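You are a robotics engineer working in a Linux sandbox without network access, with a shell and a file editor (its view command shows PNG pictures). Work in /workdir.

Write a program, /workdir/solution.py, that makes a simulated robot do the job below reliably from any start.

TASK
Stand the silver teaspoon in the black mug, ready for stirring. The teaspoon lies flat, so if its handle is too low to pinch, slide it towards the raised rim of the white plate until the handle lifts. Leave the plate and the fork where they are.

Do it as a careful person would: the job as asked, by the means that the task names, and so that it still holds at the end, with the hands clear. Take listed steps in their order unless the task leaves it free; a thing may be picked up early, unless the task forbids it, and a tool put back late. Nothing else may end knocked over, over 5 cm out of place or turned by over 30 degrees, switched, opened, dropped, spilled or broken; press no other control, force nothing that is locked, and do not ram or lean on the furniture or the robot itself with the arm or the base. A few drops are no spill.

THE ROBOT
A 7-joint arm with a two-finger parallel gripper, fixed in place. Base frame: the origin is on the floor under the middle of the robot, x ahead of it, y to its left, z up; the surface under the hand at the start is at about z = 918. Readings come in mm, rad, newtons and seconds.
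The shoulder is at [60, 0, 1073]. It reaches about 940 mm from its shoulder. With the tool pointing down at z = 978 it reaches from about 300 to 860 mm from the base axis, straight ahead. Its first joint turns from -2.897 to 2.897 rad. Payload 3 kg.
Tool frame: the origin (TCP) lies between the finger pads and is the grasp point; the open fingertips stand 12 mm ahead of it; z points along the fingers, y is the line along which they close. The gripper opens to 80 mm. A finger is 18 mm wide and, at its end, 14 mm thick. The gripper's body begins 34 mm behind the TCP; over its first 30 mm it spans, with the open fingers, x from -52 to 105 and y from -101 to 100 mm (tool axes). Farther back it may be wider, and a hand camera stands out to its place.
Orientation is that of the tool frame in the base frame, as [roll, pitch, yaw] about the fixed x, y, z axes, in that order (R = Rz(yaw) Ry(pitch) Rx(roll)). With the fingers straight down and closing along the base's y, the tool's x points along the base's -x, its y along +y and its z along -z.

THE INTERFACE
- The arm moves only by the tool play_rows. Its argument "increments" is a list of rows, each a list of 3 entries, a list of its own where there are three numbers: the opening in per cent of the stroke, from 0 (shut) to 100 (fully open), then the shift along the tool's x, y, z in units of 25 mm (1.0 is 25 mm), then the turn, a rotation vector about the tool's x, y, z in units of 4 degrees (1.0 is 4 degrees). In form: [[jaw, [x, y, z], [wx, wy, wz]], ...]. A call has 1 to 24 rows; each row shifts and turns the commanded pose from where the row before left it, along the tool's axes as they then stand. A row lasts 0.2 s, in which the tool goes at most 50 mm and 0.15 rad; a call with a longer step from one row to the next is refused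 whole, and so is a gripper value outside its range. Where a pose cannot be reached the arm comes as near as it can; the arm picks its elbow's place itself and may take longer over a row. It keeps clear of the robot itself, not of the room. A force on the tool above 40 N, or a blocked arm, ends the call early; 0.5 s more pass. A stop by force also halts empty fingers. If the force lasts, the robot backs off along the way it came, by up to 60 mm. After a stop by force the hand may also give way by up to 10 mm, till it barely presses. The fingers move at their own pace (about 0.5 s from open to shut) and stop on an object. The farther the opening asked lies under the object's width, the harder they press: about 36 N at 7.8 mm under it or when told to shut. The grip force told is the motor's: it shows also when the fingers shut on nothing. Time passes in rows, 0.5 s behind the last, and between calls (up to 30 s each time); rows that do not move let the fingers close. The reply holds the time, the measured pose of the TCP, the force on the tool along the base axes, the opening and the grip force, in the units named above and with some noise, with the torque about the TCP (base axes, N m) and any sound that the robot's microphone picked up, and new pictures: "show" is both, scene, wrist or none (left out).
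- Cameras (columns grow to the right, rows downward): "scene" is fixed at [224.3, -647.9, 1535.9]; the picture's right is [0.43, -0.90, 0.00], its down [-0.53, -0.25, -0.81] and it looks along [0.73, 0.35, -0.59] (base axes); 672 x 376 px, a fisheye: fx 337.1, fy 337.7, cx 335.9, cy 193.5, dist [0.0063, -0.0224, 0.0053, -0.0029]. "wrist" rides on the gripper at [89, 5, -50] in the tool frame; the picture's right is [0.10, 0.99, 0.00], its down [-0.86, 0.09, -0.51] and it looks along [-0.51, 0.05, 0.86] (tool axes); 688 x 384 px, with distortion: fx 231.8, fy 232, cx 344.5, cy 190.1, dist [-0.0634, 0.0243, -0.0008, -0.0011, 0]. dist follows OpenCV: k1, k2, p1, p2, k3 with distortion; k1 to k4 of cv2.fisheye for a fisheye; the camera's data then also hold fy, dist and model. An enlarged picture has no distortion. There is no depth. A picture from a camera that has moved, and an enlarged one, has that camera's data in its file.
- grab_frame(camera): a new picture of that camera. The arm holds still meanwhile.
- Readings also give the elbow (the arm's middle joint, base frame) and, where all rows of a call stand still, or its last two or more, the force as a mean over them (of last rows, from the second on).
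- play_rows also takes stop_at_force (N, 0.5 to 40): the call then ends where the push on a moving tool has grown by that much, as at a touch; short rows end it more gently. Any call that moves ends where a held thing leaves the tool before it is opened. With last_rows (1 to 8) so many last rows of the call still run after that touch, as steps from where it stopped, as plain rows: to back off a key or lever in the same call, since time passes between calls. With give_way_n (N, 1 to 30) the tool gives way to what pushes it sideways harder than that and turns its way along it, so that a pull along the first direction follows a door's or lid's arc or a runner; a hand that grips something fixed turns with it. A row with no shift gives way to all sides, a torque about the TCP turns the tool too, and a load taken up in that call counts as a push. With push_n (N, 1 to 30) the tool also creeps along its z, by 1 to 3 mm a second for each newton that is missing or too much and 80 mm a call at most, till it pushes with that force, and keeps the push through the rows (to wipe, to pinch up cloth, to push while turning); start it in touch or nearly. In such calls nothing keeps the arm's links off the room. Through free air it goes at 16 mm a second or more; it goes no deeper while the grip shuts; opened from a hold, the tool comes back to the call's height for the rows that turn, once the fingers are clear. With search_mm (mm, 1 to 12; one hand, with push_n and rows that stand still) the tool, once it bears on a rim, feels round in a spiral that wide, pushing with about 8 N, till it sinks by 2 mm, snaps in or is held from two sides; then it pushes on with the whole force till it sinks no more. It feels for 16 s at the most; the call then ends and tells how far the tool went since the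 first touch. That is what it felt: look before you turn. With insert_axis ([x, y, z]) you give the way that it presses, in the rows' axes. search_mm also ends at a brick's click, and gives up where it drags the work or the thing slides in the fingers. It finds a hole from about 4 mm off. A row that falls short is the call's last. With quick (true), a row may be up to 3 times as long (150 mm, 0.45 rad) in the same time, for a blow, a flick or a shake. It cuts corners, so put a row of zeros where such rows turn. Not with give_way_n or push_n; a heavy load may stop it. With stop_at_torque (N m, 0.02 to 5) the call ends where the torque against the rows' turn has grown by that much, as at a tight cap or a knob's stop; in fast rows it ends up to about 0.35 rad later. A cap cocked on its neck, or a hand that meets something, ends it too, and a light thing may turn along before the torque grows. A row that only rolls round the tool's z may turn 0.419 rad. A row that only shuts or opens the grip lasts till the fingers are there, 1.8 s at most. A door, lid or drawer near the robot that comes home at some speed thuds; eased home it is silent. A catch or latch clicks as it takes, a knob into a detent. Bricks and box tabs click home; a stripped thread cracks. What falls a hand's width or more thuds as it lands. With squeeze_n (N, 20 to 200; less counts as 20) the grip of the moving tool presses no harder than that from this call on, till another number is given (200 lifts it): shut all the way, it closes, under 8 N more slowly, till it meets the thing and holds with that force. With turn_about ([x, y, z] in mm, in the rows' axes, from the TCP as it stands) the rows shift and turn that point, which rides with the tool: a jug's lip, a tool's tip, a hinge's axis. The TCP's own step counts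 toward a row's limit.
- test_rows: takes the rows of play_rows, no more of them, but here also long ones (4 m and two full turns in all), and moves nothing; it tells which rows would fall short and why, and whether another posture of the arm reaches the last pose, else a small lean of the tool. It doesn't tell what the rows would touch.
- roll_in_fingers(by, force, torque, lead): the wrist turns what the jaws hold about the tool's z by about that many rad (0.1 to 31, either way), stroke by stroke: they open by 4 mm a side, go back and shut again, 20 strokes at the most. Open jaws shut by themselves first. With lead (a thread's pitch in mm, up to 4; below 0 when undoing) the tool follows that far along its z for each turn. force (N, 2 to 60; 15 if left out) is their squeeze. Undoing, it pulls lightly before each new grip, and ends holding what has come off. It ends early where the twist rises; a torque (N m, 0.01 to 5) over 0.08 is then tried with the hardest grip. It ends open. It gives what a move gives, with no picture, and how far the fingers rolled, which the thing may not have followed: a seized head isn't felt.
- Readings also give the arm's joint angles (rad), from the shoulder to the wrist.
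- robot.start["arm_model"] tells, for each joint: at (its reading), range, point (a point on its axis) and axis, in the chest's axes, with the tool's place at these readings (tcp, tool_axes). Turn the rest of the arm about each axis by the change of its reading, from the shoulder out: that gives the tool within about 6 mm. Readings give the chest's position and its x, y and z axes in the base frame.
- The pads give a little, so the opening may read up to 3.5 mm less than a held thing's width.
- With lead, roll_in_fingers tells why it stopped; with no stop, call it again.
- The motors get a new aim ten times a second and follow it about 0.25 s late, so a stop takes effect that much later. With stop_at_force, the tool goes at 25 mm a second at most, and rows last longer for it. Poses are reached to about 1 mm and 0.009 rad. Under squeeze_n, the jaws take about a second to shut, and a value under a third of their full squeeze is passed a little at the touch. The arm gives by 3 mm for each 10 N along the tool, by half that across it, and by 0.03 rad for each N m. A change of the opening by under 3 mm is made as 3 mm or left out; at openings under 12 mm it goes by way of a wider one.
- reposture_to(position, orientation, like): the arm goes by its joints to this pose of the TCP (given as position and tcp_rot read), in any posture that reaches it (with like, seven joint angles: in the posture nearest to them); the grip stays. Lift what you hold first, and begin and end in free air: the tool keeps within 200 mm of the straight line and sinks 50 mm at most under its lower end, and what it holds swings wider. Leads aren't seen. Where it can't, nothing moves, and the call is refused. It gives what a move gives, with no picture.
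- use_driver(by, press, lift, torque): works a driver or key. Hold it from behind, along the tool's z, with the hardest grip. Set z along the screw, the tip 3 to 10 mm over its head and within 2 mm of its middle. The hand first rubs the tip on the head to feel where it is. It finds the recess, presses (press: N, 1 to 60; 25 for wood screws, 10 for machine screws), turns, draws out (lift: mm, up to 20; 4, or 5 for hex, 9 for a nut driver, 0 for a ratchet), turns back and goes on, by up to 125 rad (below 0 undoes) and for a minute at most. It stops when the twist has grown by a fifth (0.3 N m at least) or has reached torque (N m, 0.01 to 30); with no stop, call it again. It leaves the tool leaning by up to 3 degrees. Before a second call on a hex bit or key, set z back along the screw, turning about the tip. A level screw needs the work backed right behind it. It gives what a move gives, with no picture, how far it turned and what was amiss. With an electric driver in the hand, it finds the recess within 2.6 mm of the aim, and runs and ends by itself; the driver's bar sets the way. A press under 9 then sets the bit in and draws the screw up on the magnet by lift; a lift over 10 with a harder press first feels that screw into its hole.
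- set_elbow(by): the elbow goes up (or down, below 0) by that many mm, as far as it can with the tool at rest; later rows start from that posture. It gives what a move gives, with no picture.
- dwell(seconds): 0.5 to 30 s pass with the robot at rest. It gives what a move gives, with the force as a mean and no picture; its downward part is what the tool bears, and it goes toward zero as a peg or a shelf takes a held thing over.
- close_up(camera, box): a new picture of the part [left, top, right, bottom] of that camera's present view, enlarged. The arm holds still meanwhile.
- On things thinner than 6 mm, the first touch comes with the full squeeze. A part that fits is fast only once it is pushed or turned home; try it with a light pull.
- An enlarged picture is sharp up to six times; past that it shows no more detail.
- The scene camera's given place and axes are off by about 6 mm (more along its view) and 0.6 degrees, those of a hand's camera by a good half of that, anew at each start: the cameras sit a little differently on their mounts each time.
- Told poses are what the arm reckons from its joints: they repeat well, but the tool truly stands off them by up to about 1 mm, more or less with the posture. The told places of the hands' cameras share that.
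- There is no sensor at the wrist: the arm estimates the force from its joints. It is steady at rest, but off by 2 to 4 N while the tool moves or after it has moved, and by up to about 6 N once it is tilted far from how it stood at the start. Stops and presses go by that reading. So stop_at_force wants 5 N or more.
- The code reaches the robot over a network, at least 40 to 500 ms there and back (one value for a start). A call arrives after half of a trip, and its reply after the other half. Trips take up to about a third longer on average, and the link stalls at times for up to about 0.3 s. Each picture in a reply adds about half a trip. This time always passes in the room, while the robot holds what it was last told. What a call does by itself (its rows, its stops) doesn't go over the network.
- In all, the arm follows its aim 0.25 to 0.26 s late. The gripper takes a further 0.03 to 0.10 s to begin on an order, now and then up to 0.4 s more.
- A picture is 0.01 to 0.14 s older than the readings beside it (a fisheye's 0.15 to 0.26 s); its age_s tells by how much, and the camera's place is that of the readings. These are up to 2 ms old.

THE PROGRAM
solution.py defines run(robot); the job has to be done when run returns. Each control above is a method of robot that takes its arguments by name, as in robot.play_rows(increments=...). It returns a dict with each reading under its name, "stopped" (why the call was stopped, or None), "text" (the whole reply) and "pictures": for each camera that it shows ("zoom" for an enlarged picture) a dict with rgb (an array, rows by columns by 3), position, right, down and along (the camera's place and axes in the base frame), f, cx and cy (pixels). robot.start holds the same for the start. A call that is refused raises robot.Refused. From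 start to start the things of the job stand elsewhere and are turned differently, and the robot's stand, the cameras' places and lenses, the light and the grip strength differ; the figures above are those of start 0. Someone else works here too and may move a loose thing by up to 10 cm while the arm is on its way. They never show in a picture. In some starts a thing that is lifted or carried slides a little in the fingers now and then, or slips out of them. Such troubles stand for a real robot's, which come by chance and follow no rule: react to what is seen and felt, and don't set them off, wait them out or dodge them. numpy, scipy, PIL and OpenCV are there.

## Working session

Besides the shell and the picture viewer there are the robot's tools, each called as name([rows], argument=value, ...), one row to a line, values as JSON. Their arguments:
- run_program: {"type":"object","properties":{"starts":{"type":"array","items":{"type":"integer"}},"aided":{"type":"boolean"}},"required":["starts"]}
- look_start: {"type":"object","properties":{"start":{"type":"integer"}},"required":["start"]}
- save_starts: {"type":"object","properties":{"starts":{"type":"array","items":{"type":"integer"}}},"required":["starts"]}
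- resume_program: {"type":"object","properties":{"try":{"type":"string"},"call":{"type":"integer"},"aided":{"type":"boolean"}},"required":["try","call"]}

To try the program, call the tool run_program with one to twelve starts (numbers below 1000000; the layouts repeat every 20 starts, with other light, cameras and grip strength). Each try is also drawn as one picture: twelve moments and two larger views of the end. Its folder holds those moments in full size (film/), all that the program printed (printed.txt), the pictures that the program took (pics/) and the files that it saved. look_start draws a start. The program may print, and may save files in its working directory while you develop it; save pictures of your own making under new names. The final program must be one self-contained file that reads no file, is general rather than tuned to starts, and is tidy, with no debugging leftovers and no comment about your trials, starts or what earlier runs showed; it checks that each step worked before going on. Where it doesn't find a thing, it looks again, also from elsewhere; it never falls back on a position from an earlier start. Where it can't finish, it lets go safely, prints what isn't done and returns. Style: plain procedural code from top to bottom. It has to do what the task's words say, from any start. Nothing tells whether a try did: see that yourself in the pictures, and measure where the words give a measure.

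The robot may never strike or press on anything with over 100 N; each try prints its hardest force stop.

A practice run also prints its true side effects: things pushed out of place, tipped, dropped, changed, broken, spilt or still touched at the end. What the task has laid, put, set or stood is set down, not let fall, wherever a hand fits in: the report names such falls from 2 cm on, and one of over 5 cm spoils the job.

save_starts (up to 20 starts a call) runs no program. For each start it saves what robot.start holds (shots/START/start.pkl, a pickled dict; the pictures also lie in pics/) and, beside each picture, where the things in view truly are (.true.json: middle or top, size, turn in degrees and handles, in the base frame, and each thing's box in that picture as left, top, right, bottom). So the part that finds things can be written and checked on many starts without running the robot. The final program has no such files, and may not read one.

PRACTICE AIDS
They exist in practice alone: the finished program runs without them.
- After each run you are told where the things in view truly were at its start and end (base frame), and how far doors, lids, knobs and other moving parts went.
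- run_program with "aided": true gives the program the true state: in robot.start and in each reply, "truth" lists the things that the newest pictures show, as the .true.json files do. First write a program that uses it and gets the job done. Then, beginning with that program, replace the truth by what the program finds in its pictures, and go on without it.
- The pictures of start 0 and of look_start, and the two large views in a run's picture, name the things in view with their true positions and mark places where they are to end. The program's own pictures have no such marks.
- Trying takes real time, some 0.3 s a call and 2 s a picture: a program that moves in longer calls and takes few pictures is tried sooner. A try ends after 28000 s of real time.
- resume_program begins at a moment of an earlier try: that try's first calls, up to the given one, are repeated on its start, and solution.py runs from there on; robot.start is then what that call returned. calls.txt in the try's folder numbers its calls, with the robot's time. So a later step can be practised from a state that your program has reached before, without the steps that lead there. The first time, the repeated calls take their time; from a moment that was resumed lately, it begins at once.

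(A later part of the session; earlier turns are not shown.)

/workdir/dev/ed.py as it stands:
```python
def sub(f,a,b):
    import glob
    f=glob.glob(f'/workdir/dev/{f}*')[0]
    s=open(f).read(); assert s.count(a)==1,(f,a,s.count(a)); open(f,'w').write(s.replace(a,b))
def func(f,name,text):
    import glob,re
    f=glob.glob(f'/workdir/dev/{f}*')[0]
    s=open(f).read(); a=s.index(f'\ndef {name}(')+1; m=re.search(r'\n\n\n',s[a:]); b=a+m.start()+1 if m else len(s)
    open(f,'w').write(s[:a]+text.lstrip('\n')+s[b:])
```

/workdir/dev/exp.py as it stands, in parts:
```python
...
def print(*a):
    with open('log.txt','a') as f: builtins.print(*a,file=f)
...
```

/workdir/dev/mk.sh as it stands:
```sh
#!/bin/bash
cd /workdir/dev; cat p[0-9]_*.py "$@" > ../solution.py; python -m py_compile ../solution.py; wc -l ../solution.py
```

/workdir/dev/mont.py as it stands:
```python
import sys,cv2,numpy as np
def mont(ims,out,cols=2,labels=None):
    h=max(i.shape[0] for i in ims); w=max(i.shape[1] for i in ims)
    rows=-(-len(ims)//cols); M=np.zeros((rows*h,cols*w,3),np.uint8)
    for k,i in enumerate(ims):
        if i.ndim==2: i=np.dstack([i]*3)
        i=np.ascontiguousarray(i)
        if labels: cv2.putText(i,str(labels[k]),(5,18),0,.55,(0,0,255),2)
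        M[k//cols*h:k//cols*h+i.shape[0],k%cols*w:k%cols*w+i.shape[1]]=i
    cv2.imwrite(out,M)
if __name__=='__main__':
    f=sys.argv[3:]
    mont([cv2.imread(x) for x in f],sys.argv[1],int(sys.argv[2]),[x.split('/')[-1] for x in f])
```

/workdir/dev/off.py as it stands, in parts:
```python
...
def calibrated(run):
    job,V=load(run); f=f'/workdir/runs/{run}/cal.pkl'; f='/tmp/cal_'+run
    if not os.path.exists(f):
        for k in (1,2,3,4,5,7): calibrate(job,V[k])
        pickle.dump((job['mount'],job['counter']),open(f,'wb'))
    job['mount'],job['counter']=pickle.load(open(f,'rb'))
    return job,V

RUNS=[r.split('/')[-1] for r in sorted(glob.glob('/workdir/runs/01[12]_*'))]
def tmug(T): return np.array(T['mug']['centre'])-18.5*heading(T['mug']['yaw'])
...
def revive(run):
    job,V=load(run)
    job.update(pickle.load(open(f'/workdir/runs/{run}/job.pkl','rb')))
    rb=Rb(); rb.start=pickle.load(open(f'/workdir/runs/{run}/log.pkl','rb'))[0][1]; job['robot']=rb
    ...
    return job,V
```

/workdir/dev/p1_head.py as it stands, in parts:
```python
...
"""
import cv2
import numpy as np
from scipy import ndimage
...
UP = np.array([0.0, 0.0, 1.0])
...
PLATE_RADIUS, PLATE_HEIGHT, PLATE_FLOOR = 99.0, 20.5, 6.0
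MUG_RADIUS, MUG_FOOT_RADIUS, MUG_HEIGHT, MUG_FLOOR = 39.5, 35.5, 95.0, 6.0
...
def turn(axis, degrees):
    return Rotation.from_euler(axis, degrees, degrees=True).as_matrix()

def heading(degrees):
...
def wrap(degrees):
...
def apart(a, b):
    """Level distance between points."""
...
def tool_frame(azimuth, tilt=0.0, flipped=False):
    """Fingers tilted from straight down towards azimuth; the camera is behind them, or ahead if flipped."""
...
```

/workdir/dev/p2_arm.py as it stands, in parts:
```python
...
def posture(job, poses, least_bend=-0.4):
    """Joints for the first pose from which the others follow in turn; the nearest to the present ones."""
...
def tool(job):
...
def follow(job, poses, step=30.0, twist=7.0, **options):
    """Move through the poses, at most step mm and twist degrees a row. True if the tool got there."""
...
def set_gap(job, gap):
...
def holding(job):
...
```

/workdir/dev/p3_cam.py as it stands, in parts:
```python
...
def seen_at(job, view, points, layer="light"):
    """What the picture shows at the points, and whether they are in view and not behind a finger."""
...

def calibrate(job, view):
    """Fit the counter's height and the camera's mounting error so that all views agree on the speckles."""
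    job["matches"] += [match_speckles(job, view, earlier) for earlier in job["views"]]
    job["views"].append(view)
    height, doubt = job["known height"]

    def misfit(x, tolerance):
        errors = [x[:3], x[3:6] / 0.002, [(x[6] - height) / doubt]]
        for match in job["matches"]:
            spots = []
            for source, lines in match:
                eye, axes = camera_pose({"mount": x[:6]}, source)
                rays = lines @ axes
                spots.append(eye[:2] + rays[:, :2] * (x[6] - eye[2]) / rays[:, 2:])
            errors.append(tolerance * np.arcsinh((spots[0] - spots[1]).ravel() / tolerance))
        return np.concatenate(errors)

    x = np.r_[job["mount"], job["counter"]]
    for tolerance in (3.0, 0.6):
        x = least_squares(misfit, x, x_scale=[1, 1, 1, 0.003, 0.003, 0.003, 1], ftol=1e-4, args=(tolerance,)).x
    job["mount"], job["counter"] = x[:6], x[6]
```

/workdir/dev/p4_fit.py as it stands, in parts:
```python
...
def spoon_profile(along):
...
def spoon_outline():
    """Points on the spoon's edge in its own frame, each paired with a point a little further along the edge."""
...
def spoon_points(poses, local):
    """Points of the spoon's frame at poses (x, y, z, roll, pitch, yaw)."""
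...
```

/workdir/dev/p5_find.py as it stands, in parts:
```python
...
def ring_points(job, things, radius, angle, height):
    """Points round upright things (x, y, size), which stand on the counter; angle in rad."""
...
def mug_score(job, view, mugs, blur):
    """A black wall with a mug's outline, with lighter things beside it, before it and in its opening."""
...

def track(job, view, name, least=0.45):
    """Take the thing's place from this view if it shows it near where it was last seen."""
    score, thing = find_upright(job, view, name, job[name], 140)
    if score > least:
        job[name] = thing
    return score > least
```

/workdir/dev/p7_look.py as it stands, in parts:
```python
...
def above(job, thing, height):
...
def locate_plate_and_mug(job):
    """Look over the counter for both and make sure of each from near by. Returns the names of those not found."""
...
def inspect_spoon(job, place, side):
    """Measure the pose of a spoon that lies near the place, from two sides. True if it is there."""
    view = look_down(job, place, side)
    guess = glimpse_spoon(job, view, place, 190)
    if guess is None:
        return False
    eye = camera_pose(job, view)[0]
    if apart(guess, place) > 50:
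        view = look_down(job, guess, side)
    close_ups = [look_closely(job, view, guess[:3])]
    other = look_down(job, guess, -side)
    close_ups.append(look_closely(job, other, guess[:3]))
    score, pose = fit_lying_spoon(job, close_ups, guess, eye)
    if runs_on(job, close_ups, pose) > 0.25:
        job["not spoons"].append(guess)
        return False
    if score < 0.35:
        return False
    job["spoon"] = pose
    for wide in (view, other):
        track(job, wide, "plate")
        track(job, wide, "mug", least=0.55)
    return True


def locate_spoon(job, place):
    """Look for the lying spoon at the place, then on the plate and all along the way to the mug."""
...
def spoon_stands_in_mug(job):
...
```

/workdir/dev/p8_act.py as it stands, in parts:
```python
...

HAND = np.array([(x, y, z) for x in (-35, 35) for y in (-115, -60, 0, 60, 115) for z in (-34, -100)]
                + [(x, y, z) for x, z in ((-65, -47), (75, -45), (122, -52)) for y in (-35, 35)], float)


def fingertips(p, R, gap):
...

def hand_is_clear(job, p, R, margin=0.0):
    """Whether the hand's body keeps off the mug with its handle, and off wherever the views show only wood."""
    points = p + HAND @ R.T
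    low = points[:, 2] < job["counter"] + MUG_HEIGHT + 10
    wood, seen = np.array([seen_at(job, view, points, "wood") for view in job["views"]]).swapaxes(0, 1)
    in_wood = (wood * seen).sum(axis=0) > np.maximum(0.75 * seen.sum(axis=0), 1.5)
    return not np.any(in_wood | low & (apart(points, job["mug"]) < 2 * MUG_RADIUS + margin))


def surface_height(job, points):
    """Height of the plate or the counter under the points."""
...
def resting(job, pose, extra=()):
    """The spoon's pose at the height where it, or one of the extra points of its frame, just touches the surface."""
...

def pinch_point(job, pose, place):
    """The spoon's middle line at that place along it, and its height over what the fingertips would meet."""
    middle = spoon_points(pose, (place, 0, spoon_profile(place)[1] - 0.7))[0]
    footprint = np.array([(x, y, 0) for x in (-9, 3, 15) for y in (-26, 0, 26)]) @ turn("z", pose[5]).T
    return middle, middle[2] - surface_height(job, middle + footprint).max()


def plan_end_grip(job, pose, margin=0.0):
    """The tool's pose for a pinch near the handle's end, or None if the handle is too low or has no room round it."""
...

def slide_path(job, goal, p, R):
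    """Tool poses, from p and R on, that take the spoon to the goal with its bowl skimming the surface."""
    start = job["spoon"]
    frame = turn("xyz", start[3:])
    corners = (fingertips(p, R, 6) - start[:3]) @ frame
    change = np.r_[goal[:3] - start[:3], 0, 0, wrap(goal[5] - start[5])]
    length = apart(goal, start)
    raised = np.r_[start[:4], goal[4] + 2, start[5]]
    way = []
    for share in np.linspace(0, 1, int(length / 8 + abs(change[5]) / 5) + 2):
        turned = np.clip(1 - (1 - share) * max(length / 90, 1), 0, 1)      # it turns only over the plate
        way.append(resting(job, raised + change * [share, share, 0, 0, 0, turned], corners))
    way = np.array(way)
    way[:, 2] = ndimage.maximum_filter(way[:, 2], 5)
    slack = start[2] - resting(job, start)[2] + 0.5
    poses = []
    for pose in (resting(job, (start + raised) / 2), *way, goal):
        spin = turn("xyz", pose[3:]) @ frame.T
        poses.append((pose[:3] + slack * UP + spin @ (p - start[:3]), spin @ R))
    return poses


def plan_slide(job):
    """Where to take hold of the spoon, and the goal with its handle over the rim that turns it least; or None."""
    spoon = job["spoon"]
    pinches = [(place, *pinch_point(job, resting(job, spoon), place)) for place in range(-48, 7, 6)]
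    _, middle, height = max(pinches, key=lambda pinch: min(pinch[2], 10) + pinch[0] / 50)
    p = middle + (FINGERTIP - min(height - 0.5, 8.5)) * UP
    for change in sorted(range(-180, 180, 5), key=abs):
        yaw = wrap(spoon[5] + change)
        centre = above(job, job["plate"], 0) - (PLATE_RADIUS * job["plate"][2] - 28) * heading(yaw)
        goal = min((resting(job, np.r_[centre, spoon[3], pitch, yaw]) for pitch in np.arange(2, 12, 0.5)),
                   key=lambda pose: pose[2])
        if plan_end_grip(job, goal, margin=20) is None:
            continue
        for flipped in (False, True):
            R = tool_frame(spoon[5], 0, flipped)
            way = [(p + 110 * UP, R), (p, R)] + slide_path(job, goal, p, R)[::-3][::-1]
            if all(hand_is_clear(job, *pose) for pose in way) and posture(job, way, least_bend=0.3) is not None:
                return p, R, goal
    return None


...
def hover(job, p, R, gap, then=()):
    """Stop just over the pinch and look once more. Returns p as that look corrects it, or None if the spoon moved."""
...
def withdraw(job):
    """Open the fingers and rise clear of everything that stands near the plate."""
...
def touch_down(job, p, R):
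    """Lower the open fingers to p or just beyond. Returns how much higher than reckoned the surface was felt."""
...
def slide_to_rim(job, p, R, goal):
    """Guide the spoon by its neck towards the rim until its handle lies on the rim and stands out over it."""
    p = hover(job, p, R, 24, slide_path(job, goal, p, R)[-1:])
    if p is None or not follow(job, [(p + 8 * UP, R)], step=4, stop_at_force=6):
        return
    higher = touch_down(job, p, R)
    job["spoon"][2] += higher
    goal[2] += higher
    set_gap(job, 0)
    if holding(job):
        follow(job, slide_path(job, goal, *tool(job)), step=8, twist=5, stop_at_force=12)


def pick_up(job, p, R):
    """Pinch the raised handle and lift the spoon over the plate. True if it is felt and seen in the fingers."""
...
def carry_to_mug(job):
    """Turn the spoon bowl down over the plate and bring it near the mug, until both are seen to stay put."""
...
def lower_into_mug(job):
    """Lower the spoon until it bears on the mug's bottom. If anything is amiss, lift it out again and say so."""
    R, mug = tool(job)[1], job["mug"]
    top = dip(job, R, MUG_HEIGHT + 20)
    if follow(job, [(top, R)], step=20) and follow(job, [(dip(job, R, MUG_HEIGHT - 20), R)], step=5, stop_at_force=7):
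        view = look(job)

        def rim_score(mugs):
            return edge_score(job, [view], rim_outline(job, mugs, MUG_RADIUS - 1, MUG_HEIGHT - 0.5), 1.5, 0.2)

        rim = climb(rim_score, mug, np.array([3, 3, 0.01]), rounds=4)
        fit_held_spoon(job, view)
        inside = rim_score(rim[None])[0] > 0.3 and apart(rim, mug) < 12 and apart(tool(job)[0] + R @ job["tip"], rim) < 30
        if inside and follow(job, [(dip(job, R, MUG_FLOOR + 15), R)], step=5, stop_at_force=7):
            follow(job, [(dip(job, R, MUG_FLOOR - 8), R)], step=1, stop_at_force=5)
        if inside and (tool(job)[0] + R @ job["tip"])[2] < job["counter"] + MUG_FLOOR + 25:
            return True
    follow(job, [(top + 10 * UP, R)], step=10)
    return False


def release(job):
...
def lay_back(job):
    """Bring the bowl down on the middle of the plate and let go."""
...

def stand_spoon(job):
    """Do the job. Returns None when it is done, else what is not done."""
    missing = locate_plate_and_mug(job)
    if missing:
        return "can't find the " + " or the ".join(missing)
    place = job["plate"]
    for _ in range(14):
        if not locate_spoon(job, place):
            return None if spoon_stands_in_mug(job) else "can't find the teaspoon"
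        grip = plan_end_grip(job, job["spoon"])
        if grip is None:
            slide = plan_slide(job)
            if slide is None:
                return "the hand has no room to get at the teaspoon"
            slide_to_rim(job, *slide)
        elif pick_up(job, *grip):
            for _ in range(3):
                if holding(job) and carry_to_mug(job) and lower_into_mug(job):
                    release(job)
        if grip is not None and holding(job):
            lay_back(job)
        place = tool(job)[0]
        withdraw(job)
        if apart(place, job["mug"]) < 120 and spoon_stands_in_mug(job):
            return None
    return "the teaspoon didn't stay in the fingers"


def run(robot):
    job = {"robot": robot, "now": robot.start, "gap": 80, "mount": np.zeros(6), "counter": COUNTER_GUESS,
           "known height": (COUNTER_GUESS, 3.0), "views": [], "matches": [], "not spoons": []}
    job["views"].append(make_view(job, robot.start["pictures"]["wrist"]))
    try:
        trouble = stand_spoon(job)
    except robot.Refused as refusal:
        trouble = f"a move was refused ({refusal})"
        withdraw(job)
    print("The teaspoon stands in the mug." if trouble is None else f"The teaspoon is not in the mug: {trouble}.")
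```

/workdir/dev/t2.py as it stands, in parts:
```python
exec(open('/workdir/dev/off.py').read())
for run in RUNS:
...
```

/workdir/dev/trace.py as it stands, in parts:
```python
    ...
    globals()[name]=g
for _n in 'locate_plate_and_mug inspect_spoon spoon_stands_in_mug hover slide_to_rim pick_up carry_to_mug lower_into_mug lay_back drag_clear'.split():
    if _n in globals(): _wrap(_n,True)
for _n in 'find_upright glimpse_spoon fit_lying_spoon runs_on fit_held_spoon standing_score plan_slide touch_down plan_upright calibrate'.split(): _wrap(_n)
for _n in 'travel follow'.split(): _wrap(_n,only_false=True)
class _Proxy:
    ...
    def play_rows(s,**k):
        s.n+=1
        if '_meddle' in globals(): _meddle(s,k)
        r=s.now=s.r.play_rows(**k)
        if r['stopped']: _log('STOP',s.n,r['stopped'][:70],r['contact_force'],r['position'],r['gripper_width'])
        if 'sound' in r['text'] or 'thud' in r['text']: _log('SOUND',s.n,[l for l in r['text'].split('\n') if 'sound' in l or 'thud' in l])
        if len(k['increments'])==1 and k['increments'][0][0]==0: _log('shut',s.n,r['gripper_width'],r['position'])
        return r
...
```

```bash
cd /workdir; cat > dev/t.py <<'E'
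exec(open('/workdir/dev/off.py').read())
ims=[]
for s in (41,47,49,50,51,58,59):
    job,V=revive(f'014_start{s}'); T=V[-1]['T']
    for up in (130,20):
      for fl in (0,1):
        p=above(job,job['spoon'],up); R=tool_frame(job['spoon'][5],0,fl)
        points=p+HAND@R.T
        wood, seen = np.array([seen_at(job, view, points, "wood") for view in job["views"]]).swapaxes(0, 1)
        w=(wood*seen).sum(0); n=seen.sum(0); bad=w>np.maximum(.75*n,1.5)
        print(s,up,fl,[(tuple(HAND[i].astype(int).tolist()),int(w[i]),int(n[i])) for i in np.where(bad)[0]])
    if s in(50,58,49):
        for v in job['views'][-4:]:
            im=v['rgb'].copy(); im[v['wood']>.5]=(im[v['wood']>.5]*.5+[0,0,127]).astype(np.uint8); ims.append(cv2.resize(im,None,fx=.5,fy=.5))
import inspect; print(inspect.signature(mont))
cv2.imwrite('/tmp/a.png',np.vstack([np.hstack(ims[i:i+4]) for i in (0,4,8)])[...,::-1])
E
python dev/t.py; grep find_upright runs/014_start58/log.txt
```

```text
41 130 0 [((-35, 0, -34), 3, 3), ((-35, 0, -100), 2, 2), ((35, 0, -100), 2, 2), ((-65, -35, -47), 3, 3), ((-65, 35, -47), 2, 2)]
41 130 1 [((-35, 0, -100), 2, 2), ((35, 0, -34), 3, 3), ((35, 0, -100), 2, 2), ((75, -35, -45), 2, 2), ((75, 35, -45), 3, 3), ((122, -35, -52), 2, 2), ((122, 35, -52), 3, 3)]
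41 20 0 [((-35, 0, -100), 4, 5)]
41 20 1 [((35, 0, -100), 4, 5), ((122, 35, -52), 5, 5)]
47 130 0 [((-35, -60, -34), 2, 2), ((-35, -60, -100), 1, 2), ((-65, -35, -47), 3, 3)]
47 130 1 [((35, 60, -34), 2, 2), ((35, 60, -100), 1, 2)]
47 20 0 []
47 20 1 []
49 130 0 [((-65, -35, -47), 3, 4)]
49 130 1 [((75, 35, -45), 4, 4), ((122, -35, -52), 4, 4), ((122, 35, -52), 4, 4)]
49 20 0 []
49 20 1 [((122, -35, -52), 7, 7)]
50 130 0 [((35, -60, -100), 2, 2)]
50 130 1 [((-35, 60, -100), 2, 2)]
50 20 0 []
50 20 1 []
51 130 0 [((-35, -60, -100), 2, 2), ((35, -60, -100), 1, 2)]
51 130 1 [((-35, 60, -100), 1, 2), ((35, 60, -100), 2, 2)]
51 20 0 []
51 20 1 []
58 130 0 []
58 130 1 []
58 20 0 [((-35, -115, -34), 5, 7), ((-35, -115, -100), 4, 5)]
58 20 1 [((35, 115, -34), 5, 7), ((35, 115, -100), 4, 5), ((122, 35, -52), 5, 6)]
59 130 0 [((-35, -115, -34), 2, 2), ((-35, -60, -34), 2, 2), ((35, -60, -100), 2, 2)]
59 130 1 [((-35, 60, -100), 2, 2), ((35, 60, -34), 2, 2), ((35, 115, -34), 2, 2)]
59 20 0 []
59 20 1 []
(ims, out, cols=2, labels=None)
   - find_upright mug (0.33,[730.82 437.22   1.03])  
   - find_upright mug (0.18,[732.81 -23.77   0.97])  
   - find_upright mug (0.31,[756.71  -9.51   1.02])  
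   - find_upright plate (0.78,[620.78 195.59   1.  ])  
   - find_upright plate (0.77,[622.05 194.3    1.  ])  
   - find_upright plate (0.76,[621.61 194.4    1.  ])  
   - find_upright plate (0.77,[620.83 196.59   1.  ])  
   - find_upright mug (0.39,[ 90.41 265.13   1.02])  
   - find_upright mug (0.61,[732.17 438.79   1.  ])  
   - find_upright mug (0.67,[732.78 441.78   1.  ])  
   - find_upright mug (0.35,[759.94  -8.68   1.04])  
   - find_upright mug (0.63,[731.14 440.52   0.99])  
   - find_upright plate (0.67,[620.82 195.54   1.  ])  
   - find_upright mug (0.59,[732.87 443.48   1.01])  
   - find_upright plate (0.64,[621.41 196.43   1.01])  
   - find_upright mug (0.52,[731.68 441.3    1.01])  
```

View /tmp/a.png

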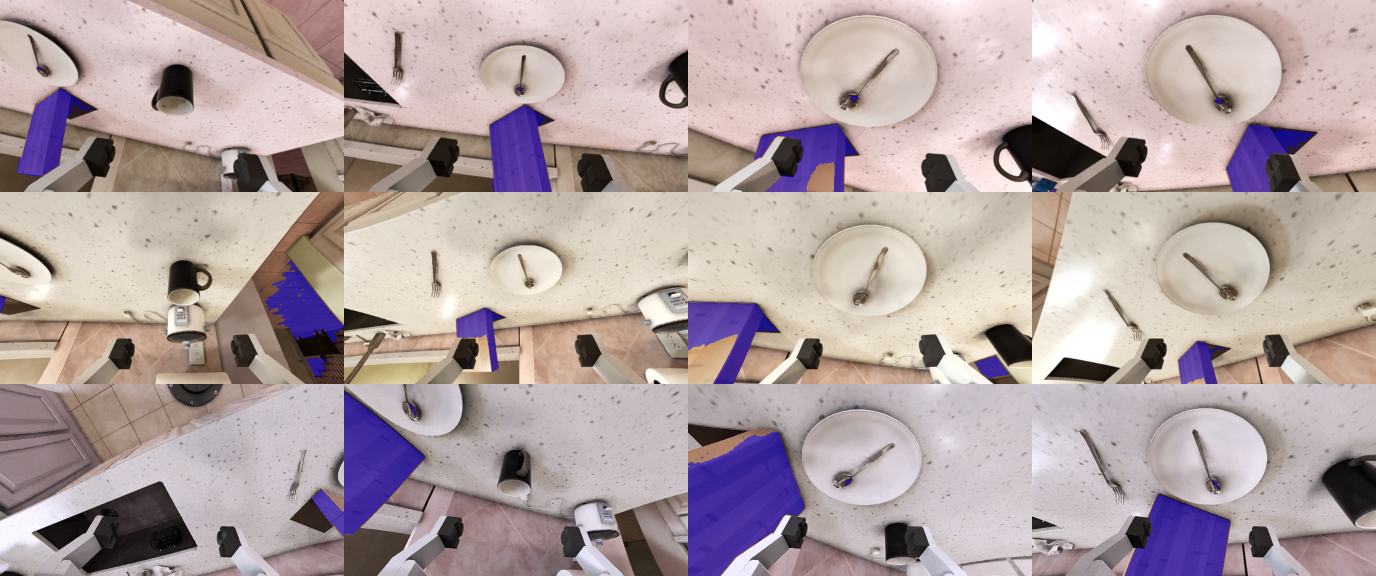

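```bash
cd /workdir; cat > dev/t2.py <<'E'
exec(open('/workdir/dev/off.py').read())
def handle_places(job):
    around = np.radians(np.arange(0, 360, 4))
    bars = np.array([ring_points(job, job["mug"][None], radius, around, height)[0] for radius in (66, 72) for height in (45, 55, 65)])
    free = 0
    for view in job["views"]:
        black, seen = seen_at(job, view, bars, "black")
        rays = bars[1] - view["position"]
        levels = job["counter"] + np.linspace(0, MUG_HEIGHT, 12)[:, None, None]
        beside = apart(bars[1] + rays * (levels - bars[1][:, 2:]) / rays[:, 2:], job["mug"]).min(axis=0) > MUG_RADIUS + 6
        free = free + ndimage.minimum_filter(beside & seen.all(axis=0) & (black.mean(axis=0) < 0.2), 5, mode="wrap")
    return around, free
for run in RUNS+[r.split('/')[-1] for r in sorted(glob.glob('runs/014*'))]:
    if run<'013':
        job,V=calibrated(run); T=V[7]['T']; m=tmug(T); job['mug']=np.array([m[0]+1,m[1]-1,T['mug']['size'][2]/95]); job['views']=[V[k] for k in (0,1,2,3,4,5,7)]
    else: job,V=revive(run); T=V[-1]['T']
    around,free=handle_places(job)
    rel=wrap(np.degrees(around)-T['mug']['yaw']); o=np.argsort(rel); s=''.join('#' if f==0 else str(min(f,9)) for f in free[o])
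    print(run.ljust(12),s[:45],s[45:])
E
python dev/t2.py
```

```text
011_start0   ##################123334456666666666654###### ##############11112333345555555555444332221##
011_start17  ###################2222222222222222222####### ##############122222222233333333331111111111#
011_start19  ####1122222222222222222111################### #####1111122222223344443333321222111#########
011_start7   11111111223333333323333333322111121111####### ####123333333444444444432332221111##########1
011_start8   ##############111222333334444444433322211#### ###################111122222222222222211111##
011_start9   43322222222222112211122233333333333432221#### ##################111111112223333333333444444
012_start14  433332111111111###############11111########## #######1111111111##########111123333333344444
012_start21  1122222244444444443332222221################# #####222223333333333333111111###############1
012_start22  4444444322222211############################# #######222222222221##############122222344444
012_start23  #1111222223344444444222221111111############# ####223333333332222211#######################
012_start24  111111######1111###########1111111111111##### ################################1111111111111
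012_start25  43222211111####################11111######### ########233222############1222233333344444444
012_start26  ################111123332222222222211111##### #####################11123333333333333332222#
012_start30  11###########################112221########## ########111111#####11111222333333333344333211
012_start31  21################11112233333333333333221#### #######################1112222222233333333322
012_start32  322222222111111###11113333333333344443222#### #####################111112333333334444444444
012_start36  322111############12222223334444444443311#### #######################2222233344444444444223
012_start38  1############11111223333333333334333321###### ###########1111233333444445555544432222211111
014_start40  ##########111111234566677777877777776544##### #####11111111333347888888888888865554111111##
014_start41  223333445555555533333222211################## #####222334444444444433322211############1222
014_start43  112234444444555544444332222111############### #####14544444444332211111#################111
014_start45  55543333311###########1111111223333433111#### ######111211111111111111222345555566666666665
014_start46  ####1111111122222333334333334433222111111#### #########111111112222233334433333332222211111
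014_start47  #########2222224444555555566444444222211##### #####222223355556666665333333211111##########
014_start49  3211111111111#########222222222222222222##### ###########################222222222222333333
014_start50  442111111#################1111123333333111### ########################111144444445555555444
014_start51  22111111111111111111122223333333333333331#### #######111###############11122233333333333332
014_start53  11111223335566665555555544322################ #####22223333333333322111111##############111
014_start58  ##################12334455677777777776533#### ###############222224666677777777755555432222
014_start59  1######2222222333333444444322222221########## #####1111122333334444444333443322222111111111
```

```bash
cd /workdir; cat > dev/t.py <<'E'
exec(open('/workdir/dev/ed.py').read())
sub('p1','import cv2\n','from contextlib import suppress\nfrom itertools import islice, product\n\nimport cv2\n')
sub('p8','''HAND = np.array([(x, y, z) for x in (-35, 35) for y in (-115, -60, 0, 60, 115) for z in (-34, -100)]
                + [(x, y, z) for x, z in ((-65, -47), (75, -45), (122, -52)) for y in (-35, 35)], float)
''','''# Points just outside the gripper's body and its camera, in the tool frame.
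HAND = np.array([*product((-35, -12, 12, 35), range(-110, 111, 22), (-34, -67, -100))]
                + [(x, y, z) for x, z in ((-62, -47), (58, -45), (80, -45), (100, -48), (120, -52))
                   for y in (-35, -12, 12, 35)], float)
''')
func('p8','hand_is_clear','''
def shows_wood(job, points):
    """Whether nearly all views that take in the points show wood there."""
    wood, seen = np.array([seen_at(job, view, points, "wood") for view in job["views"][:12]]).swapaxes(0, 1)
    return (wood * seen).sum(axis=0) > np.maximum(0.75 * seen.sum(axis=0), 1.5)


def hand_is_clear(job, p, R, margin=0.0):
    """Whether the hand's body keeps off the surface, the mug with its handle and anything wooden that stands there."""
    points = p + HAND @ R.T
    low = points[points[:, 2] < job["counter"] + MUG_HEIGHT + 8]
    feet = points * [1, 1, 0] + (job["counter"] + 6) * UP
    return not (np.any(points[:, 2] < surface_height(job, points))
                or np.any(apart(low, job["mug"]) < MUG_RADIUS + 4 + margin)
                or np.any(apart(low[:, None], job["mug handle"]) < 18 + margin)
                or np.any(shows_wood(job, np.array([points, feet])).all(axis=0)))
''')
func('p8','pinch_point','''
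def pinch_point(job, pose, place, skew=0.0, gap=24.0):
    """The spoon's middle line at that place along it, and its height over what the fingertips would meet."""
    middle = spoon_points(pose, (place, 0, spoon_profile(place)[1] - 0.7))[0]
    footprint = np.array([*product((-11, 0, 11), (-gap / 2 - 15, 0, gap / 2 + 15), [0])]) @ turn("z", pose[5] + skew).T
    return middle, middle[2] - surface_height(job, middle + footprint).max()
''')
func('p8','slide_path','''
def slide_path(job, start, goal, hop, p, R):
    """Tool poses, from p and R on, that take the spoon to the goal, skimming the surface or hop mm over it."""
    frame = turn("xyz", start[3:])
    corners = (fingertips(p, R, 6) - start[:3]) @ frame
    change = np.r_[goal[:3] - start[:3], 0, 0, wrap(goal[5] - start[5])]
    length = apart(goal, start)
    raised = np.r_[start[:4], goal[4] + 2, start[5]]
    way = []
    for share in np.linspace(0, 1, int(length / 8 + abs(change[5]) / 5) + 2):
        turned = np.clip(1 - (1 - share) * max(length / 90, 1), 0, 1)      # it turns only over the plate
        way.append(resting(job, raised + change * [share, share, 0, 0, 0, turned], corners))
    way = np.array(way)
    way[:, 2] = ndimage.maximum_filter(way[:, 2], 5) + hop
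    slack = start[2] - resting(job, start)[2] + 0.5
    poses = []
    for pose in (resting(job, (start + raised) / 2), *way, goal):
        spin = turn("xyz", pose[3:]) @ frame.T
        poses.append((pose[:3] + slack * UP + spin @ (p - start[:3]), spin @ R))
    return poses


def rim_poses(job):
    """Poses of the spoon with its handle over the rim, where the hand can then pinch it."""
    poses = []
    for yaw in range(-65, 66, 5):
        centre = above(job, job["plate"], 0) - (PLATE_RADIUS * job["plate"][2] - 28) * heading(yaw)
        pitched = [resting(job, np.r_[centre, job["spoon"][3], pitch, yaw]) for pitch in np.arange(2, 12, 0.5)]
        poses.append(min(pitched, key=lambda pose: pose[2]))
    return [pose for pose in poses if plan_end_grip(job, pose, margin=20) is not None]


def holds(job):
    """Ways to take hold of the lying spoon, best first: tool pose, gap, and the spoon's pose once the pads square it."""
    spoon = resting(job, job["spoon"])
    found = []
    for place, skew in product(range(-54, 7, 6), (0, -20, 20, -40, 40, -55, 55)):
        gap = 15 + (9 + 18 * np.sin(np.radians(abs(skew)))) / np.cos(np.radians(skew))
        middle, height = pinch_point(job, spoon, place, skew, gap)
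        squared = np.r_[middle + turn("z", skew) @ (spoon[:3] - middle), spoon[3:5], spoon[5] + skew]
        jams = apart(spoon_points(squared, spoon_outline()), job["mug"]).min() < MUG_FOOT_RADIUS
        if height < 1.5 or skew and (jams or resting(job, squared)[2] > spoon[2] + 5):
            continue
        for tilt, behind in product((0, -15, 30), (180, 0)):
            R = tool_frame(squared[5] + behind, tilt, flipped=True)
            p = middle + (middle[2] - fingertips(middle, R, gap)[:, 2].min() - min(height - 0.5, 8.5)) * UP
            found.append((abs(skew) / 12 + abs(tilt) / 6 - min(height, 10) - place / 50, p, R, gap, squared))
    for _, p, R, gap, squared in sorted(found, key=lambda hold: hold[0]):
        way = [(p + 110 * UP, R), (p, R)]
        if all(hand_is_clear(job, *pose) for pose in way) and posture(job, way, least_bend=0.3) is not None:
            yield p, R, gap, squared
''')
func('p8','plan_slide','''
def plan_slide(job):
    """A hold, a goal on the rim that turns the spoon little, and how high to hop on the way there; or None."""
    goals = rim_poses(job)
    past_mug = apart(job["spoon"], job["plate"]) > max(apart(job["spoon"], job["mug"]), apart(job["mug"], job["plate"]))
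    hops = [MUG_HEIGHT + 10] if past_mug else [0, MUG_HEIGHT + 10]
    for p, R, gap, start in islice(holds(job), 16):
        goals.sort(key=lambda goal: abs(wrap(goal[5] - start[5])))
        for hop, goal in product(hops, goals[::6]):
            way = [(p + 110 * UP, R), (p, R)] + slide_path(job, start, goal, hop, p, R)[::-3][::-1]
            if all(hand_is_clear(job, *pose) for pose in way) and posture(job, way, least_bend=0.2) is not None:
                return p, R, gap, start, goal, hop
    return None
''')
func('p8','slide_to_rim','''
def slide_to_rim(job, p, R, gap, start, goal, hop):
    """Guide the spoon by its neck towards the rim until its handle lies on the rim and stands out over it."""
    p = hover(job, p, R, gap, slide_path(job, start, goal, hop, p, R)[::-3][::-1])
    if p is None or not follow(job, [(p + 8 * UP, R)], step=4, stop_at_force=6):
        return
    higher = np.r_[0, 0, touch_down(job, p, R), 0, 0, 0]
    set_gap(job, 0)
    if holding(job):
        follow(job, slide_path(job, start + higher, goal + higher, hop, *tool(job)), step=8, twist=5, stop_at_force=12)
''')
sub('p5','''def track(''','''def mug_handle_places(job):
    """The places round the mug where its handle may be: those that no view shows to be empty."""
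    mug, around = job["mug"][None], np.radians(np.arange(0, 360, 4))
    bars = np.array([ring_points(job, mug, radius, around, height)[0] for height in (55, 45, 65) for radius in (66, 72)])
    levels = job["counter"] + np.linspace(0, MUG_HEIGHT, 12)[:, None, None]
    empty = np.zeros(len(around), bool)
    for view in job["views"]:
        if mug_score(job, view, mug, 2.0)[0] > 0.25:
            black, seen = seen_at(job, view, bars, "black")
            rays = bars[0] - view["position"]
            beside = apart(bars[0] + rays * (levels - bars[0, :, 2:]) / rays[:, 2:], mug).min(axis=0) > MUG_RADIUS + 6
            empty |= ndimage.minimum_filter(beside & seen.all(axis=0) & (black.mean(axis=0) < 0.2), 5, mode="wrap")
    return bars[0, ~empty]


def track(''')
sub('p7','''        track(job, wide, "mug", least=0.55)
''','''        track(job, wide, "mug", least=0.55)
    job["mug handle"] = mug_handle_places(job)
''')
sub('p7','''        calibrate(job, view)
    return view''','''        calibrate(job, view)
    job["views"].append(view)
    return view''')
sub('p3','''    job["views"].append(view)
''','')
func('p8','stand_spoon','''
def stand_spoon(job):
    """Do the job. Returns None when it is done, else what is not done."""
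    place = None
    for _ in range(14):
        if place is None:
            missing = locate_plate_and_mug(job)
            if missing:
                return "can't find the " + " or the ".join(missing)
            place = job["plate"]
        if not locate_spoon(job, place):
            return None if spoon_stands_in_mug(job) else "can't find the teaspoon"
        grip = plan_end_grip(job, job["spoon"])
        if grip is None:
            slide = plan_slide(job)
            if slide is None:
                return "the hand has no room to get at the teaspoon"
            slide_to_rim(job, *slide)
        elif pick_up(job, *grip) and any(holding(job) and carry_to_mug(job) and lower_into_mug(job) for _ in range(3)):
            release(job)
        place = tool(job)[0]
        if holding(job):
            lay_back(job)
            place = None
        withdraw(job)
        if place is not None and apart(place, job["mug"]) < 120 and spoon_stands_in_mug(job):
            return None
    return "the teaspoon didn't stay in the fingers"
''')
sub('p8','''step=8, twist=5, stop_at_force=12)
''','''step=8, twist=5, stop_at_force=12)
    set_gap(job, 24)
''')
sub('p8','''        trouble = f"a move was refused ({refusal})"
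        withdraw(job)
''','''        trouble = f"a move was refused ({refusal})"
        with suppress(robot.Refused):
            if holding(job) and "tip" in job:
                lay_back(job)
            withdraw(job)
''')
sub('p8','MUG_FLOOR + 25:','MUG_FLOOR + 18:')
E
python dev/t.py; dev/mk.sh trace.py
cat > dev/t2.py <<'E'
exec(open('/workdir/dev/off.py').read())
for s in (41,47,49,50,51,58,59,36):
    job,V=revive(f'014_start{s}' if s>36 else '013_start36'); T=V[-1]['T']; job['mug handle']=mug_handle_places(job)
    t=time.time(); r=plan_slide(job); print(s,job['spoon'],len(job['mug handle']),r and (r[0],r[1][:,0],r[1][:,2],*r[2:]),round(time.time()-t,1))
E
python dev/t2.py
```

```text
1007 ../solution.py
41 [503.5  180.49 917.41  -4.41  -0.39   7.32] 35 (array([509.28, 182.05, 931.75]), array([-0.99, -0.13,  0.  ]), array([-0., -0., -1.]), np.float64(24.0), array([503.5 , 180.49, 917.31,  -4.41,  -0.39,   7.32]), array([431.85, 192.53, 923.37,  -4.41,   7.5 , -10.  ]), 0) 0.4
47 [464.64 149.77 929.54  -2.94   0.85   1.1 ] 31 (array([470.79, 150.43, 943.99]), array([-1.  , -0.02,  0.  ]), array([-0., -0., -1.]), np.float64(24.0), array([464.64, 149.77, 929.66,  -2.94,   0.85,   1.1 ]), array([397.85, 179.85, 935.45,  -2.94,   7.5 , -25.  ]), 0) 0.2
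49 [503.81  26.34 914.41  -3.85   0.     0.62] 41 (array([509.8 ,  27.12, 927.77]), array([-1.  , -0.01,  0.  ]), array([-0., -0., -1.]), np.float64(24.0), array([503.81,  26.34, 913.36,  -3.85,   0.  ,   0.62]), array([448.82,  72.95, 919.81,  -3.85,   7.5 , -40.  ]), 0) 0.3
50 [ 641.85 -401.72  928.34   -0.92    0.05   -4.8 ] 44 (array([ 647.85, -402.05,  942.13]), array([-1.  ,  0.08,  0.  ]), array([-0.,  0., -1.]), np.float64(24.0), array([ 641.85, -401.72,  927.71,   -0.92,    0.05,   -4.8 ]), array([ 570.33, -396.48,  934.11,   -0.92,    7.5 ,   -5.  ]), 0) 1.0
51 [505.81 107.72 923.6   -1.69   0.15   1.17] 26 (array([511.84, 108.16, 937.04]), array([-1.  , -0.02,  0.  ]), array([-0., -0., -1.]), np.float64(24.0), array([505.81, 107.72, 922.62,  -1.69,   0.15,   1.17]), array([440.56, 139.34, 928.94,  -1.69,   7.5 , -25.  ]), 0) 0.3
58 [622.31 196.1  915.1   -3.61  -0.05  -6.17] 37 (array([628.34, 196.12, 929.57]), array([-0.99,  0.11,  0.  ]), array([-0.,  0., -1.]), np.float64(24.0), array([622.31, 196.1 , 915.15,  -3.61,  -0.05,  -6.17]), array([550.75, 208.89, 921.54,  -3.61,   7.5 , -10.  ]), 0) 1.0
59 [ 607.37 -446.88  922.38   -1.52    0.16   -6.92] 21 (array([ 613.39, -447.32,  935.81]), array([-0.99,  0.12,  0.  ]), array([-0.,  0., -1.]), np.float64(24.0), array([ 607.37, -446.88,  921.4 ,   -1.52,    0.16,   -6.92]), array([ 537.07, -439.7 ,  927.7 ,   -1.52,    7.5 ,   -5.  ]), 0) 1.0
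36 [ 573.21  338.94  908.17  -19.18   -0.67 -140.99] 36 (array([570.84, 332.52, 921.44]), array([0.78, 0.63, 0.  ]), array([ 0.,  0., -1.]), np.float64(24.0), array([ 573.21,  338.94,  907.53,  -19.18,   -0.67, -140.99]), array([463.56, -22.01, 919.46, -19.18,   8.  ,  65.  ]), 105.0) 0.7
```

```bash
cd /workdir; cat > dev/t.py <<'E'
exec(open('/workdir/dev/ed.py').read())
func('p8','plan_slide','''
def plan_slide(job):
    """A hold, a goal on the rim that turns the spoon little, and how high to hop on the way there; or None."""
    goals = rim_poses(job)
    past_mug = apart(job["spoon"], job["plate"]) > max(apart(job["spoon"], job["mug"]), apart(job["mug"], job["plate"]))
    hops = [MUG_HEIGHT + 10] if past_mug else [0, MUG_HEIGHT + 10]
    plans = []
    for rank, (p, R, gap, start) in enumerate(islice(holds(job), 16)):
        nearest = sorted(goals, key=lambda goal: abs(wrap(goal[5] - start[5])))
        for goal, hop in product(nearest[::6], hops):
            plans.append((rank + abs(wrap(goal[5] - start[5])) / 20 + hop / 20, p, R, gap, start, goal, hop))
    for _, p, R, gap, start, goal, hop in sorted(plans, key=lambda plan: plan[0]):
        way = [(p + 110 * UP, R), (p, R)] + slide_path(job, start, goal, hop, p, R)[::-3][::-1]
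        if all(hand_is_clear(job, *pose) for pose in way) and posture(job, way, least_bend=0.2) is not None:
            return p, R, gap, start, goal, hop
    return None
''')
sub('trace','''        if '_meddle' in globals(): _meddle(s,k)
        r=s.now=s.r.play_rows(**k)''','''        r=s.now=('_meddle' in globals() and _meddle(s,k)) or s.r.play_rows(**k)''')
sub('trace','x[:4]','x[:6]')
E
python dev/t.py; python dev/t2.py | tail -1; dev/mk.sh trace.py
cat > dev/meddle.py <<'E'

def _meddle(s,k):
    if not hasattr(s,'rng'):
        s.rng=np.random.default_rng(int(s.start['pictures']['wrist']['rgb'].sum())); s.left=_DROPS; s.pick=None
    if not s.left or not 6<s.now['gripper_width']<12 or k['increments'][0][0]!=0 or len(k['increments'])<3: return None
    st=[f.name for f in traceback.extract_stack()]
    phase='lift' if 'pick_up' in st else 'turn' if 'carry_to_mug' in st and 'travel' in st else 'carry' if 'carry_to_mug' in st else 'near' if 'lower_into_mug' in st else None
    if s.pick is None: s.pick=s.rng.choice(_PHASES)
    if phase!=s.pick: return None
    n=int(s.rng.integers(len(k['increments'])//2 if phase=='lift' else 1,len(k['increments'])+1)); s.left-=1; s.pick=None
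    rows=k['increments'][:min(n,23)]; z=[[0,0,0],[0,0,0]]
    r=s.r.play_rows(increments=rows+[[30,*z]])
    r=dict(s.r.play_rows(increments=[[30,*z],[0,*z]])); s.n+=1; r['stopped']='MEDDLED '+phase+str(n); return r
_DROPS=2; _PHASES=['lift','turn','turn','carry','carry','near']
E
```

```text
36 [ 573.21  338.94  908.17  -19.18   -0.67 -140.99] 36 (array([570.84, 332.52, 921.44]), array([-0.78, -0.63,  0.  ]), array([-0., -0., -1.]), np.float64(24.0), array([ 573.21,  338.94,  907.53,  -19.18,   -0.67, -140.99]), array([463.56, 107.84, 919.46, -19.18,   8.  , -65.  ]), 0) 0.8
1009 ../solution.py
```

run_program(starts=[41,47,49,50,51,58,59,36,48,52,54,55], aided=true)

```text
start 41: the program ran to its end; ended at 222 s after 103 calls; force stops 0; side effects: none; picture: runs/015_start41/film.png
truly, at the start (base frame, mm): teaspoon middle [501.0, 179.0, 924.0], turned 7.0 degrees; mug middle [599.0, 647.0, 958.0], turned 79.0 degrees; side plate middle [501.0, 179.0, 921.0], turned 7.0 degrees
truly, at the end (base frame, mm): teaspoon middle [613.0, 640.0, 981.0], turned -152.0 degrees; mug middle [599.0, 647.0, 958.0], turned 79.0 degrees; side plate middle [501.0, 179.0, 921.0], turned 7.0 degrees; rice cooker lever middle [601.0, 1001.0, 961.0], turned to 0.0 degrees (shut 0.0, open 12.0); rice cooker plug middle [771.0, 802.0, 922.0], turned 109.0 degrees
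truly, parts that move: first corner drawer slides from 0 (shut) to 380 (open) mm: 0 at the start, 0 to 0 on the way, 0 at the end; rice cooker lever turns from 0 (shut) to 12 (open) degrees: 0 at the start, 0 to 0 on the way, 0 at the end
The teaspoon stands in the mug.

start 47: the program ran to its end; ended at 119 s after 64 calls; force stops 0; side effects: none; picture: runs/015_start47/film.png
truly, at the start (base frame, mm): teaspoon middle [463.0, 150.0, 936.0], turned 1.0 degrees; mug middle [458.0, 379.0, 970.0], turned -134.0 degrees; side plate middle [463.0, 150.0, 933.0], turned 1.0 degrees; bamboo stand middle [735.0, 137.0, 1028.0], turned 52.0 degrees
truly, at the end (base frame, mm): teaspoon middle [489.0, 409.0, 996.0], turned -135.0 degrees; mug middle [458.0, 379.0, 970.0], turned -134.0 degrees; side plate middle [463.0, 150.0, 933.0], turned 1.0 degrees
The teaspoon stands in the mug.

start 49: the program ran to its end; ended at 132 s after 66 calls; force stops 0; side effects: none; picture: runs/015_start49/film.png
truly, at the start (base frame, mm): teaspoon middle [504.0, 26.0, 921.0], turned 0.0 degrees; mug middle [423.0, 353.0, 955.0], turned -27.0 degrees; side plate middle [504.0, 26.0, 917.0], turned 0.0 degrees; bamboo stand middle [772.0, 43.0, 1031.0], turned 56.0 degrees; fork middle [496.0, -293.0, 919.0], turned -31.0 degrees
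truly, at the end (base frame, mm): teaspoon middle [415.0, 378.0, 977.0], turned -116.0 degrees; mug middle [423.0, 353.0, 955.0], turned -27.0 degrees; side plate middle [504.0, 26.0, 917.0], turned 0.0 degrees
truly, parts that move: first corner drawer slides from 0 (shut) to 380 (open) mm: 0 at the start, 0 to 0 on the way, 0 at the end; second corner drawer slides from 0 (shut) to 380 (open) mm: 0 at the start, 0 to 0 on the way, 0 at the end
The teaspoon stands in the mug.

start 50: the program ran to its end; ended at 119 s after 57 calls; force stops 0; side effects: none; picture: runs/015_start50/film.png
truly, at the start (base frame, mm): teaspoon middle [642.0, -402.0, 934.0], turned -5.0 degrees; mug middle [708.0, 73.0, 968.0], turned 113.0 degrees; side plate middle [642.0, -402.0, 930.0], turned -5.0 degrees
truly, at the end (base frame, mm): teaspoon middle [733.0, 67.0, 991.0], turned -150.0 degrees; mug middle [708.0, 73.0, 968.0], turned 113.0 degrees; side plate middle [642.0, -402.0, 930.0], turned -5.0 degrees; rice cooker lever middle [879.0, 46.0, 970.0], turned to 0.0 degrees (shut 0.0, open 12.0); third corner drawer middle [676.0, 23.0, 774.0], slid to 0.0 (shut 0.0, open 380.0); rice cooker lid middle [971.0, 68.0, 1066.0], turned -5.0 degrees
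truly, parts that move: rice cooker lever turns from 0 (shut) to 12 (open) degrees: 0 at the start, 0 to 0 on the way, 0 at the end; third corner drawer slides from 0 (shut) to 380 (open) mm: 0 at the start, 0 to 0 on the way, 0 at the end; second corner drawer slides from 0 (shut) to 380 (open) mm: 0 at the start, 0 to 0 on the way, 0 at the end
The teaspoon stands in the mug.

start 51: the program ran to its end; ended at 314 s after 163 calls; force stops 0; side effects: none; picture: runs/015_start51/film.png
truly, at the start (base frame, mm): teaspoon middle [505.0, 108.0, 929.0], turned 1.0 degrees; mug middle [420.0, 527.0, 963.0], turned -4.0 degrees; side plate middle [505.0, 108.0, 925.0], turned 1.0 degrees
truly, at the end (base frame, mm): teaspoon middle [411.0, 546.0, 986.0], turned -120.0 degrees; mug middle [420.0, 527.0, 963.0], turned -4.0 degrees; side plate middle [506.0, 110.0, 925.0], turned 4.0 degrees
truly, parts that move: first corner drawer slides from 0 (shut) to 380 (open) mm: 0 at the start, 0 to 0 on the way, 0 at the end; second corner drawer slides from 0 (shut) to 380 (open) mm: 0 at the start, 0 to 0 on the way, 0 at the end
The teaspoon stands in the mug.

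start 58: the program ran to its end; ended at 123 s after 63 calls; force stops 0; side effects: none; picture: runs/015_start58/film.png
truly, at the start (base frame, mm): teaspoon middle [622.0, 196.0, 922.0], turned -6.0 degrees; mug middle [714.0, 441.0, 957.0], turned 178.0 degrees; side plate middle [622.0, 196.0, 919.0], turned -6.0 degrees
truly, at the end (base frame, mm): teaspoon middle [751.0, 448.0, 979.0], turned -159.0 degrees; mug middle [714.0, 441.0, 957.0], turned 178.0 degrees; side plate middle [622.0, 196.0, 919.0], turned -6.0 degrees; second corner drawer middle [546.0, 385.0, 762.0], slid to 0.0 (shut 0.0, open 380.0); rice cooker plug middle [907.0, 531.0, 920.0], turned 117.0 degrees
truly, parts that move: first corner drawer slides from 0 (shut) to 380 (open) mm: 0 at the start, 0 to 0 on the way, 0 at the end; second corner drawer slides from 0 (shut) to 380 (open) mm: 0 at the start, 0 to 0 on the way, 0 at the end; rice cooker lever turns from 0 (shut) to 12 (open) degrees: 0 at the start, 0 to 0 on the way, 0 at the end
The teaspoon stands in the mug.

start 59: the program ran to its end; ended at 206 s after 104 calls; force stops 0; side effects: none; picture: runs/015_start59/film.png
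truly, at the start (base frame, mm): teaspoon middle [607.0, -447.0, 927.0], turned -7.0 degrees; mug middle [718.0, 33.0, 961.0], turned 16.0 degrees; side plate middle [607.0, -447.0, 924.0], turned -7.0 degrees
truly, at the end (base frame, mm): teaspoon middle [719.0, 38.0, 984.0], turned -157.0 degrees; mug middle [718.0, 33.0, 961.0], turned 16.0 degrees; side plate middle [609.0, -447.0, 924.0], turned -4.0 degrees; rice cooker lever middle [874.0, 109.0, 964.0], turned to 0.0 degrees (shut 0.0, open 12.0); rice cooker lid middle [968.0, 127.0, 1059.0], turned -7.0 degrees; rice cooker pot middle [968.0, 127.0, 993.0], turned -7.0 degrees
truly, parts that move: rice cooker lever turns from 0 (shut) to 12 (open) degrees: 0 at the start, 0 to 0 on the way, 0 at the end; third corner drawer slides from 0 (shut) to 380 (open) mm: 0 at the start, 0 to 0 on the way, 0 at the end; second corner drawer slides from 0 (shut) to 380 (open) mm: 0 at the start, 0 to 0 on the way, 0 at the end; first corner drawer slides from 0 (shut) to 380 (open) mm: 0 at the start, 0 to 0 on the way, 0 at the end
The teaspoon stands in the mug.

start 36: the program ran to its end; ended at 216 s after 104 calls; force stops 0; side effects: none; picture: runs/015_start36/film.png
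truly, at the start (base frame, mm): teaspoon middle [495.0, 42.0, 922.0], turned -6.0 degrees; mug middle [518.0, 482.0, 956.0], turned -3.0 degrees; side plate middle [495.0, 42.0, 919.0], turned -6.0 degrees
truly, at the end (base frame, mm): teaspoon middle [514.0, 500.0, 980.0], turned -132.0 degrees; mug middle [518.0, 482.0, 956.0], turned -3.0 degrees; side plate middle [495.0, 42.0, 919.0], turned -6.0 degrees
truly, parts that move: second corner drawer slides from 0 (shut) to 380 (open) mm: 0 at the start, 0 to 0 on the way, 0 at the end; rice cooker lever turns from 0 (shut) to 12 (open) degrees: 0 at the start, 0 to 0 on the way, 0 at the end
The teaspoon stands in the mug.

start 48: the program ran to its end; ended at 131 s after 69 calls; force stops 0; side effects: none; picture: runs/015_start48/film.png
truly, at the start (base frame, mm): teaspoon middle [443.0, 255.0, 930.0], turned 3.0 degrees; mug middle [434.0, 589.0, 964.0], turned 28.0 degrees; side plate middle [443.0, 255.0, 926.0], turned 3.0 degrees
truly, at the end (base frame, mm): teaspoon middle [431.0, 597.0, 987.0], turned -129.0 degrees; mug middle [434.0, 589.0, 964.0], turned 28.0 degrees; side plate middle [443.0, 255.0, 926.0], turned 3.0 degrees
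truly, parts that move: second corner drawer slides from 0 (shut) to 380 (open) mm: 0 at the start, 0 to 0 on the way, 0 at the end; first corner drawer slides from 0 (shut) to 380 (open) mm: 0 at the start, 0 to 0 on the way, 0 at the end; rice cooker lever turns from 0 (shut) to 12 (open) degrees: 0 at the start, 0 to 0 on the way, 0 at the end; third corner drawer slides from 0 (shut) to 380 (open) mm: 0 at the start, 0 to 0 on the way, 0 at the end
The teaspoon stands in the mug.

start 52: the program ran to its end; ended at 123 s after 56 calls; force stops 0; side effects: none; picture: runs/015_start52/film.png
truly, at the start (base frame, mm): teaspoon middle [555.0, 194.0, 925.0], turned -5.0 degrees; mug middle [520.0, 446.0, 959.0], turned -18.0 degrees; side plate middle [555.0, 194.0, 921.0], turned -5.0 degrees
truly, at the end (base frame, mm): teaspoon middle [514.0, 470.0, 982.0], turned -125.0 degrees; mug middle [520.0, 446.0, 959.0], turned -18.0 degrees; side plate middle [554.0, 190.0, 921.0], turned -6.0 degrees; second corner drawer middle [528.0, 377.0, 765.0], slid to 0.0 (shut 0.0, open 380.0)
truly, parts that move: second corner drawer slides from 0 (shut) to 380 (open) mm: 0 at the start, 0 to 0 on the way, 0 at the end
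The teaspoon stands in the mug.

start 54: the program ran to its end; ended at 113 s after 56 calls; force stops 0; side effects: none; picture: runs/015_start54/film.png
truly, at the start (base frame, mm): teaspoon middle [522.0, 177.0, 930.0], turned -4.0 degrees; mug middle [516.0, 488.0, 964.0], turned 126.0 degrees; side plate middle [522.0, 177.0, 927.0], turned -4.0 degrees
truly, at the end (base frame, mm): teaspoon middle [543.0, 487.0, 987.0], turned -143.0 degrees; mug middle [516.0, 488.0, 964.0], turned 126.0 degrees; side plate middle [522.0, 177.0, 927.0], turned -4.0 degrees
truly, parts that move: rice cooker lever turns from 0 (shut) to 12 (open) degrees: 0 at the start, 0 to 0 on the way, 0 at the end
The teaspoon stands in the mug.

start 55: the program ran to its end; ended at 121 s after 55 calls; force stops 0; side effects: none; picture: runs/015_start55/film.png
truly, at the start (base frame, mm): teaspoon middle [489.0, 198.0, 931.0], turned 5.0 degrees; mug middle [568.0, 463.0, 966.0], turned -111.0 degrees; side plate middle [489.0, 198.0, 928.0], turned 5.0 degrees
truly, at the end (base frame, mm): teaspoon middle [593.0, 490.0, 989.0], turned -149.0 degrees; mug middle [568.0, 463.0, 966.0], turned -111.0 degrees; side plate middle [489.0, 198.0, 928.0], turned 5.0 degrees
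The teaspoon stands in the mug.
```

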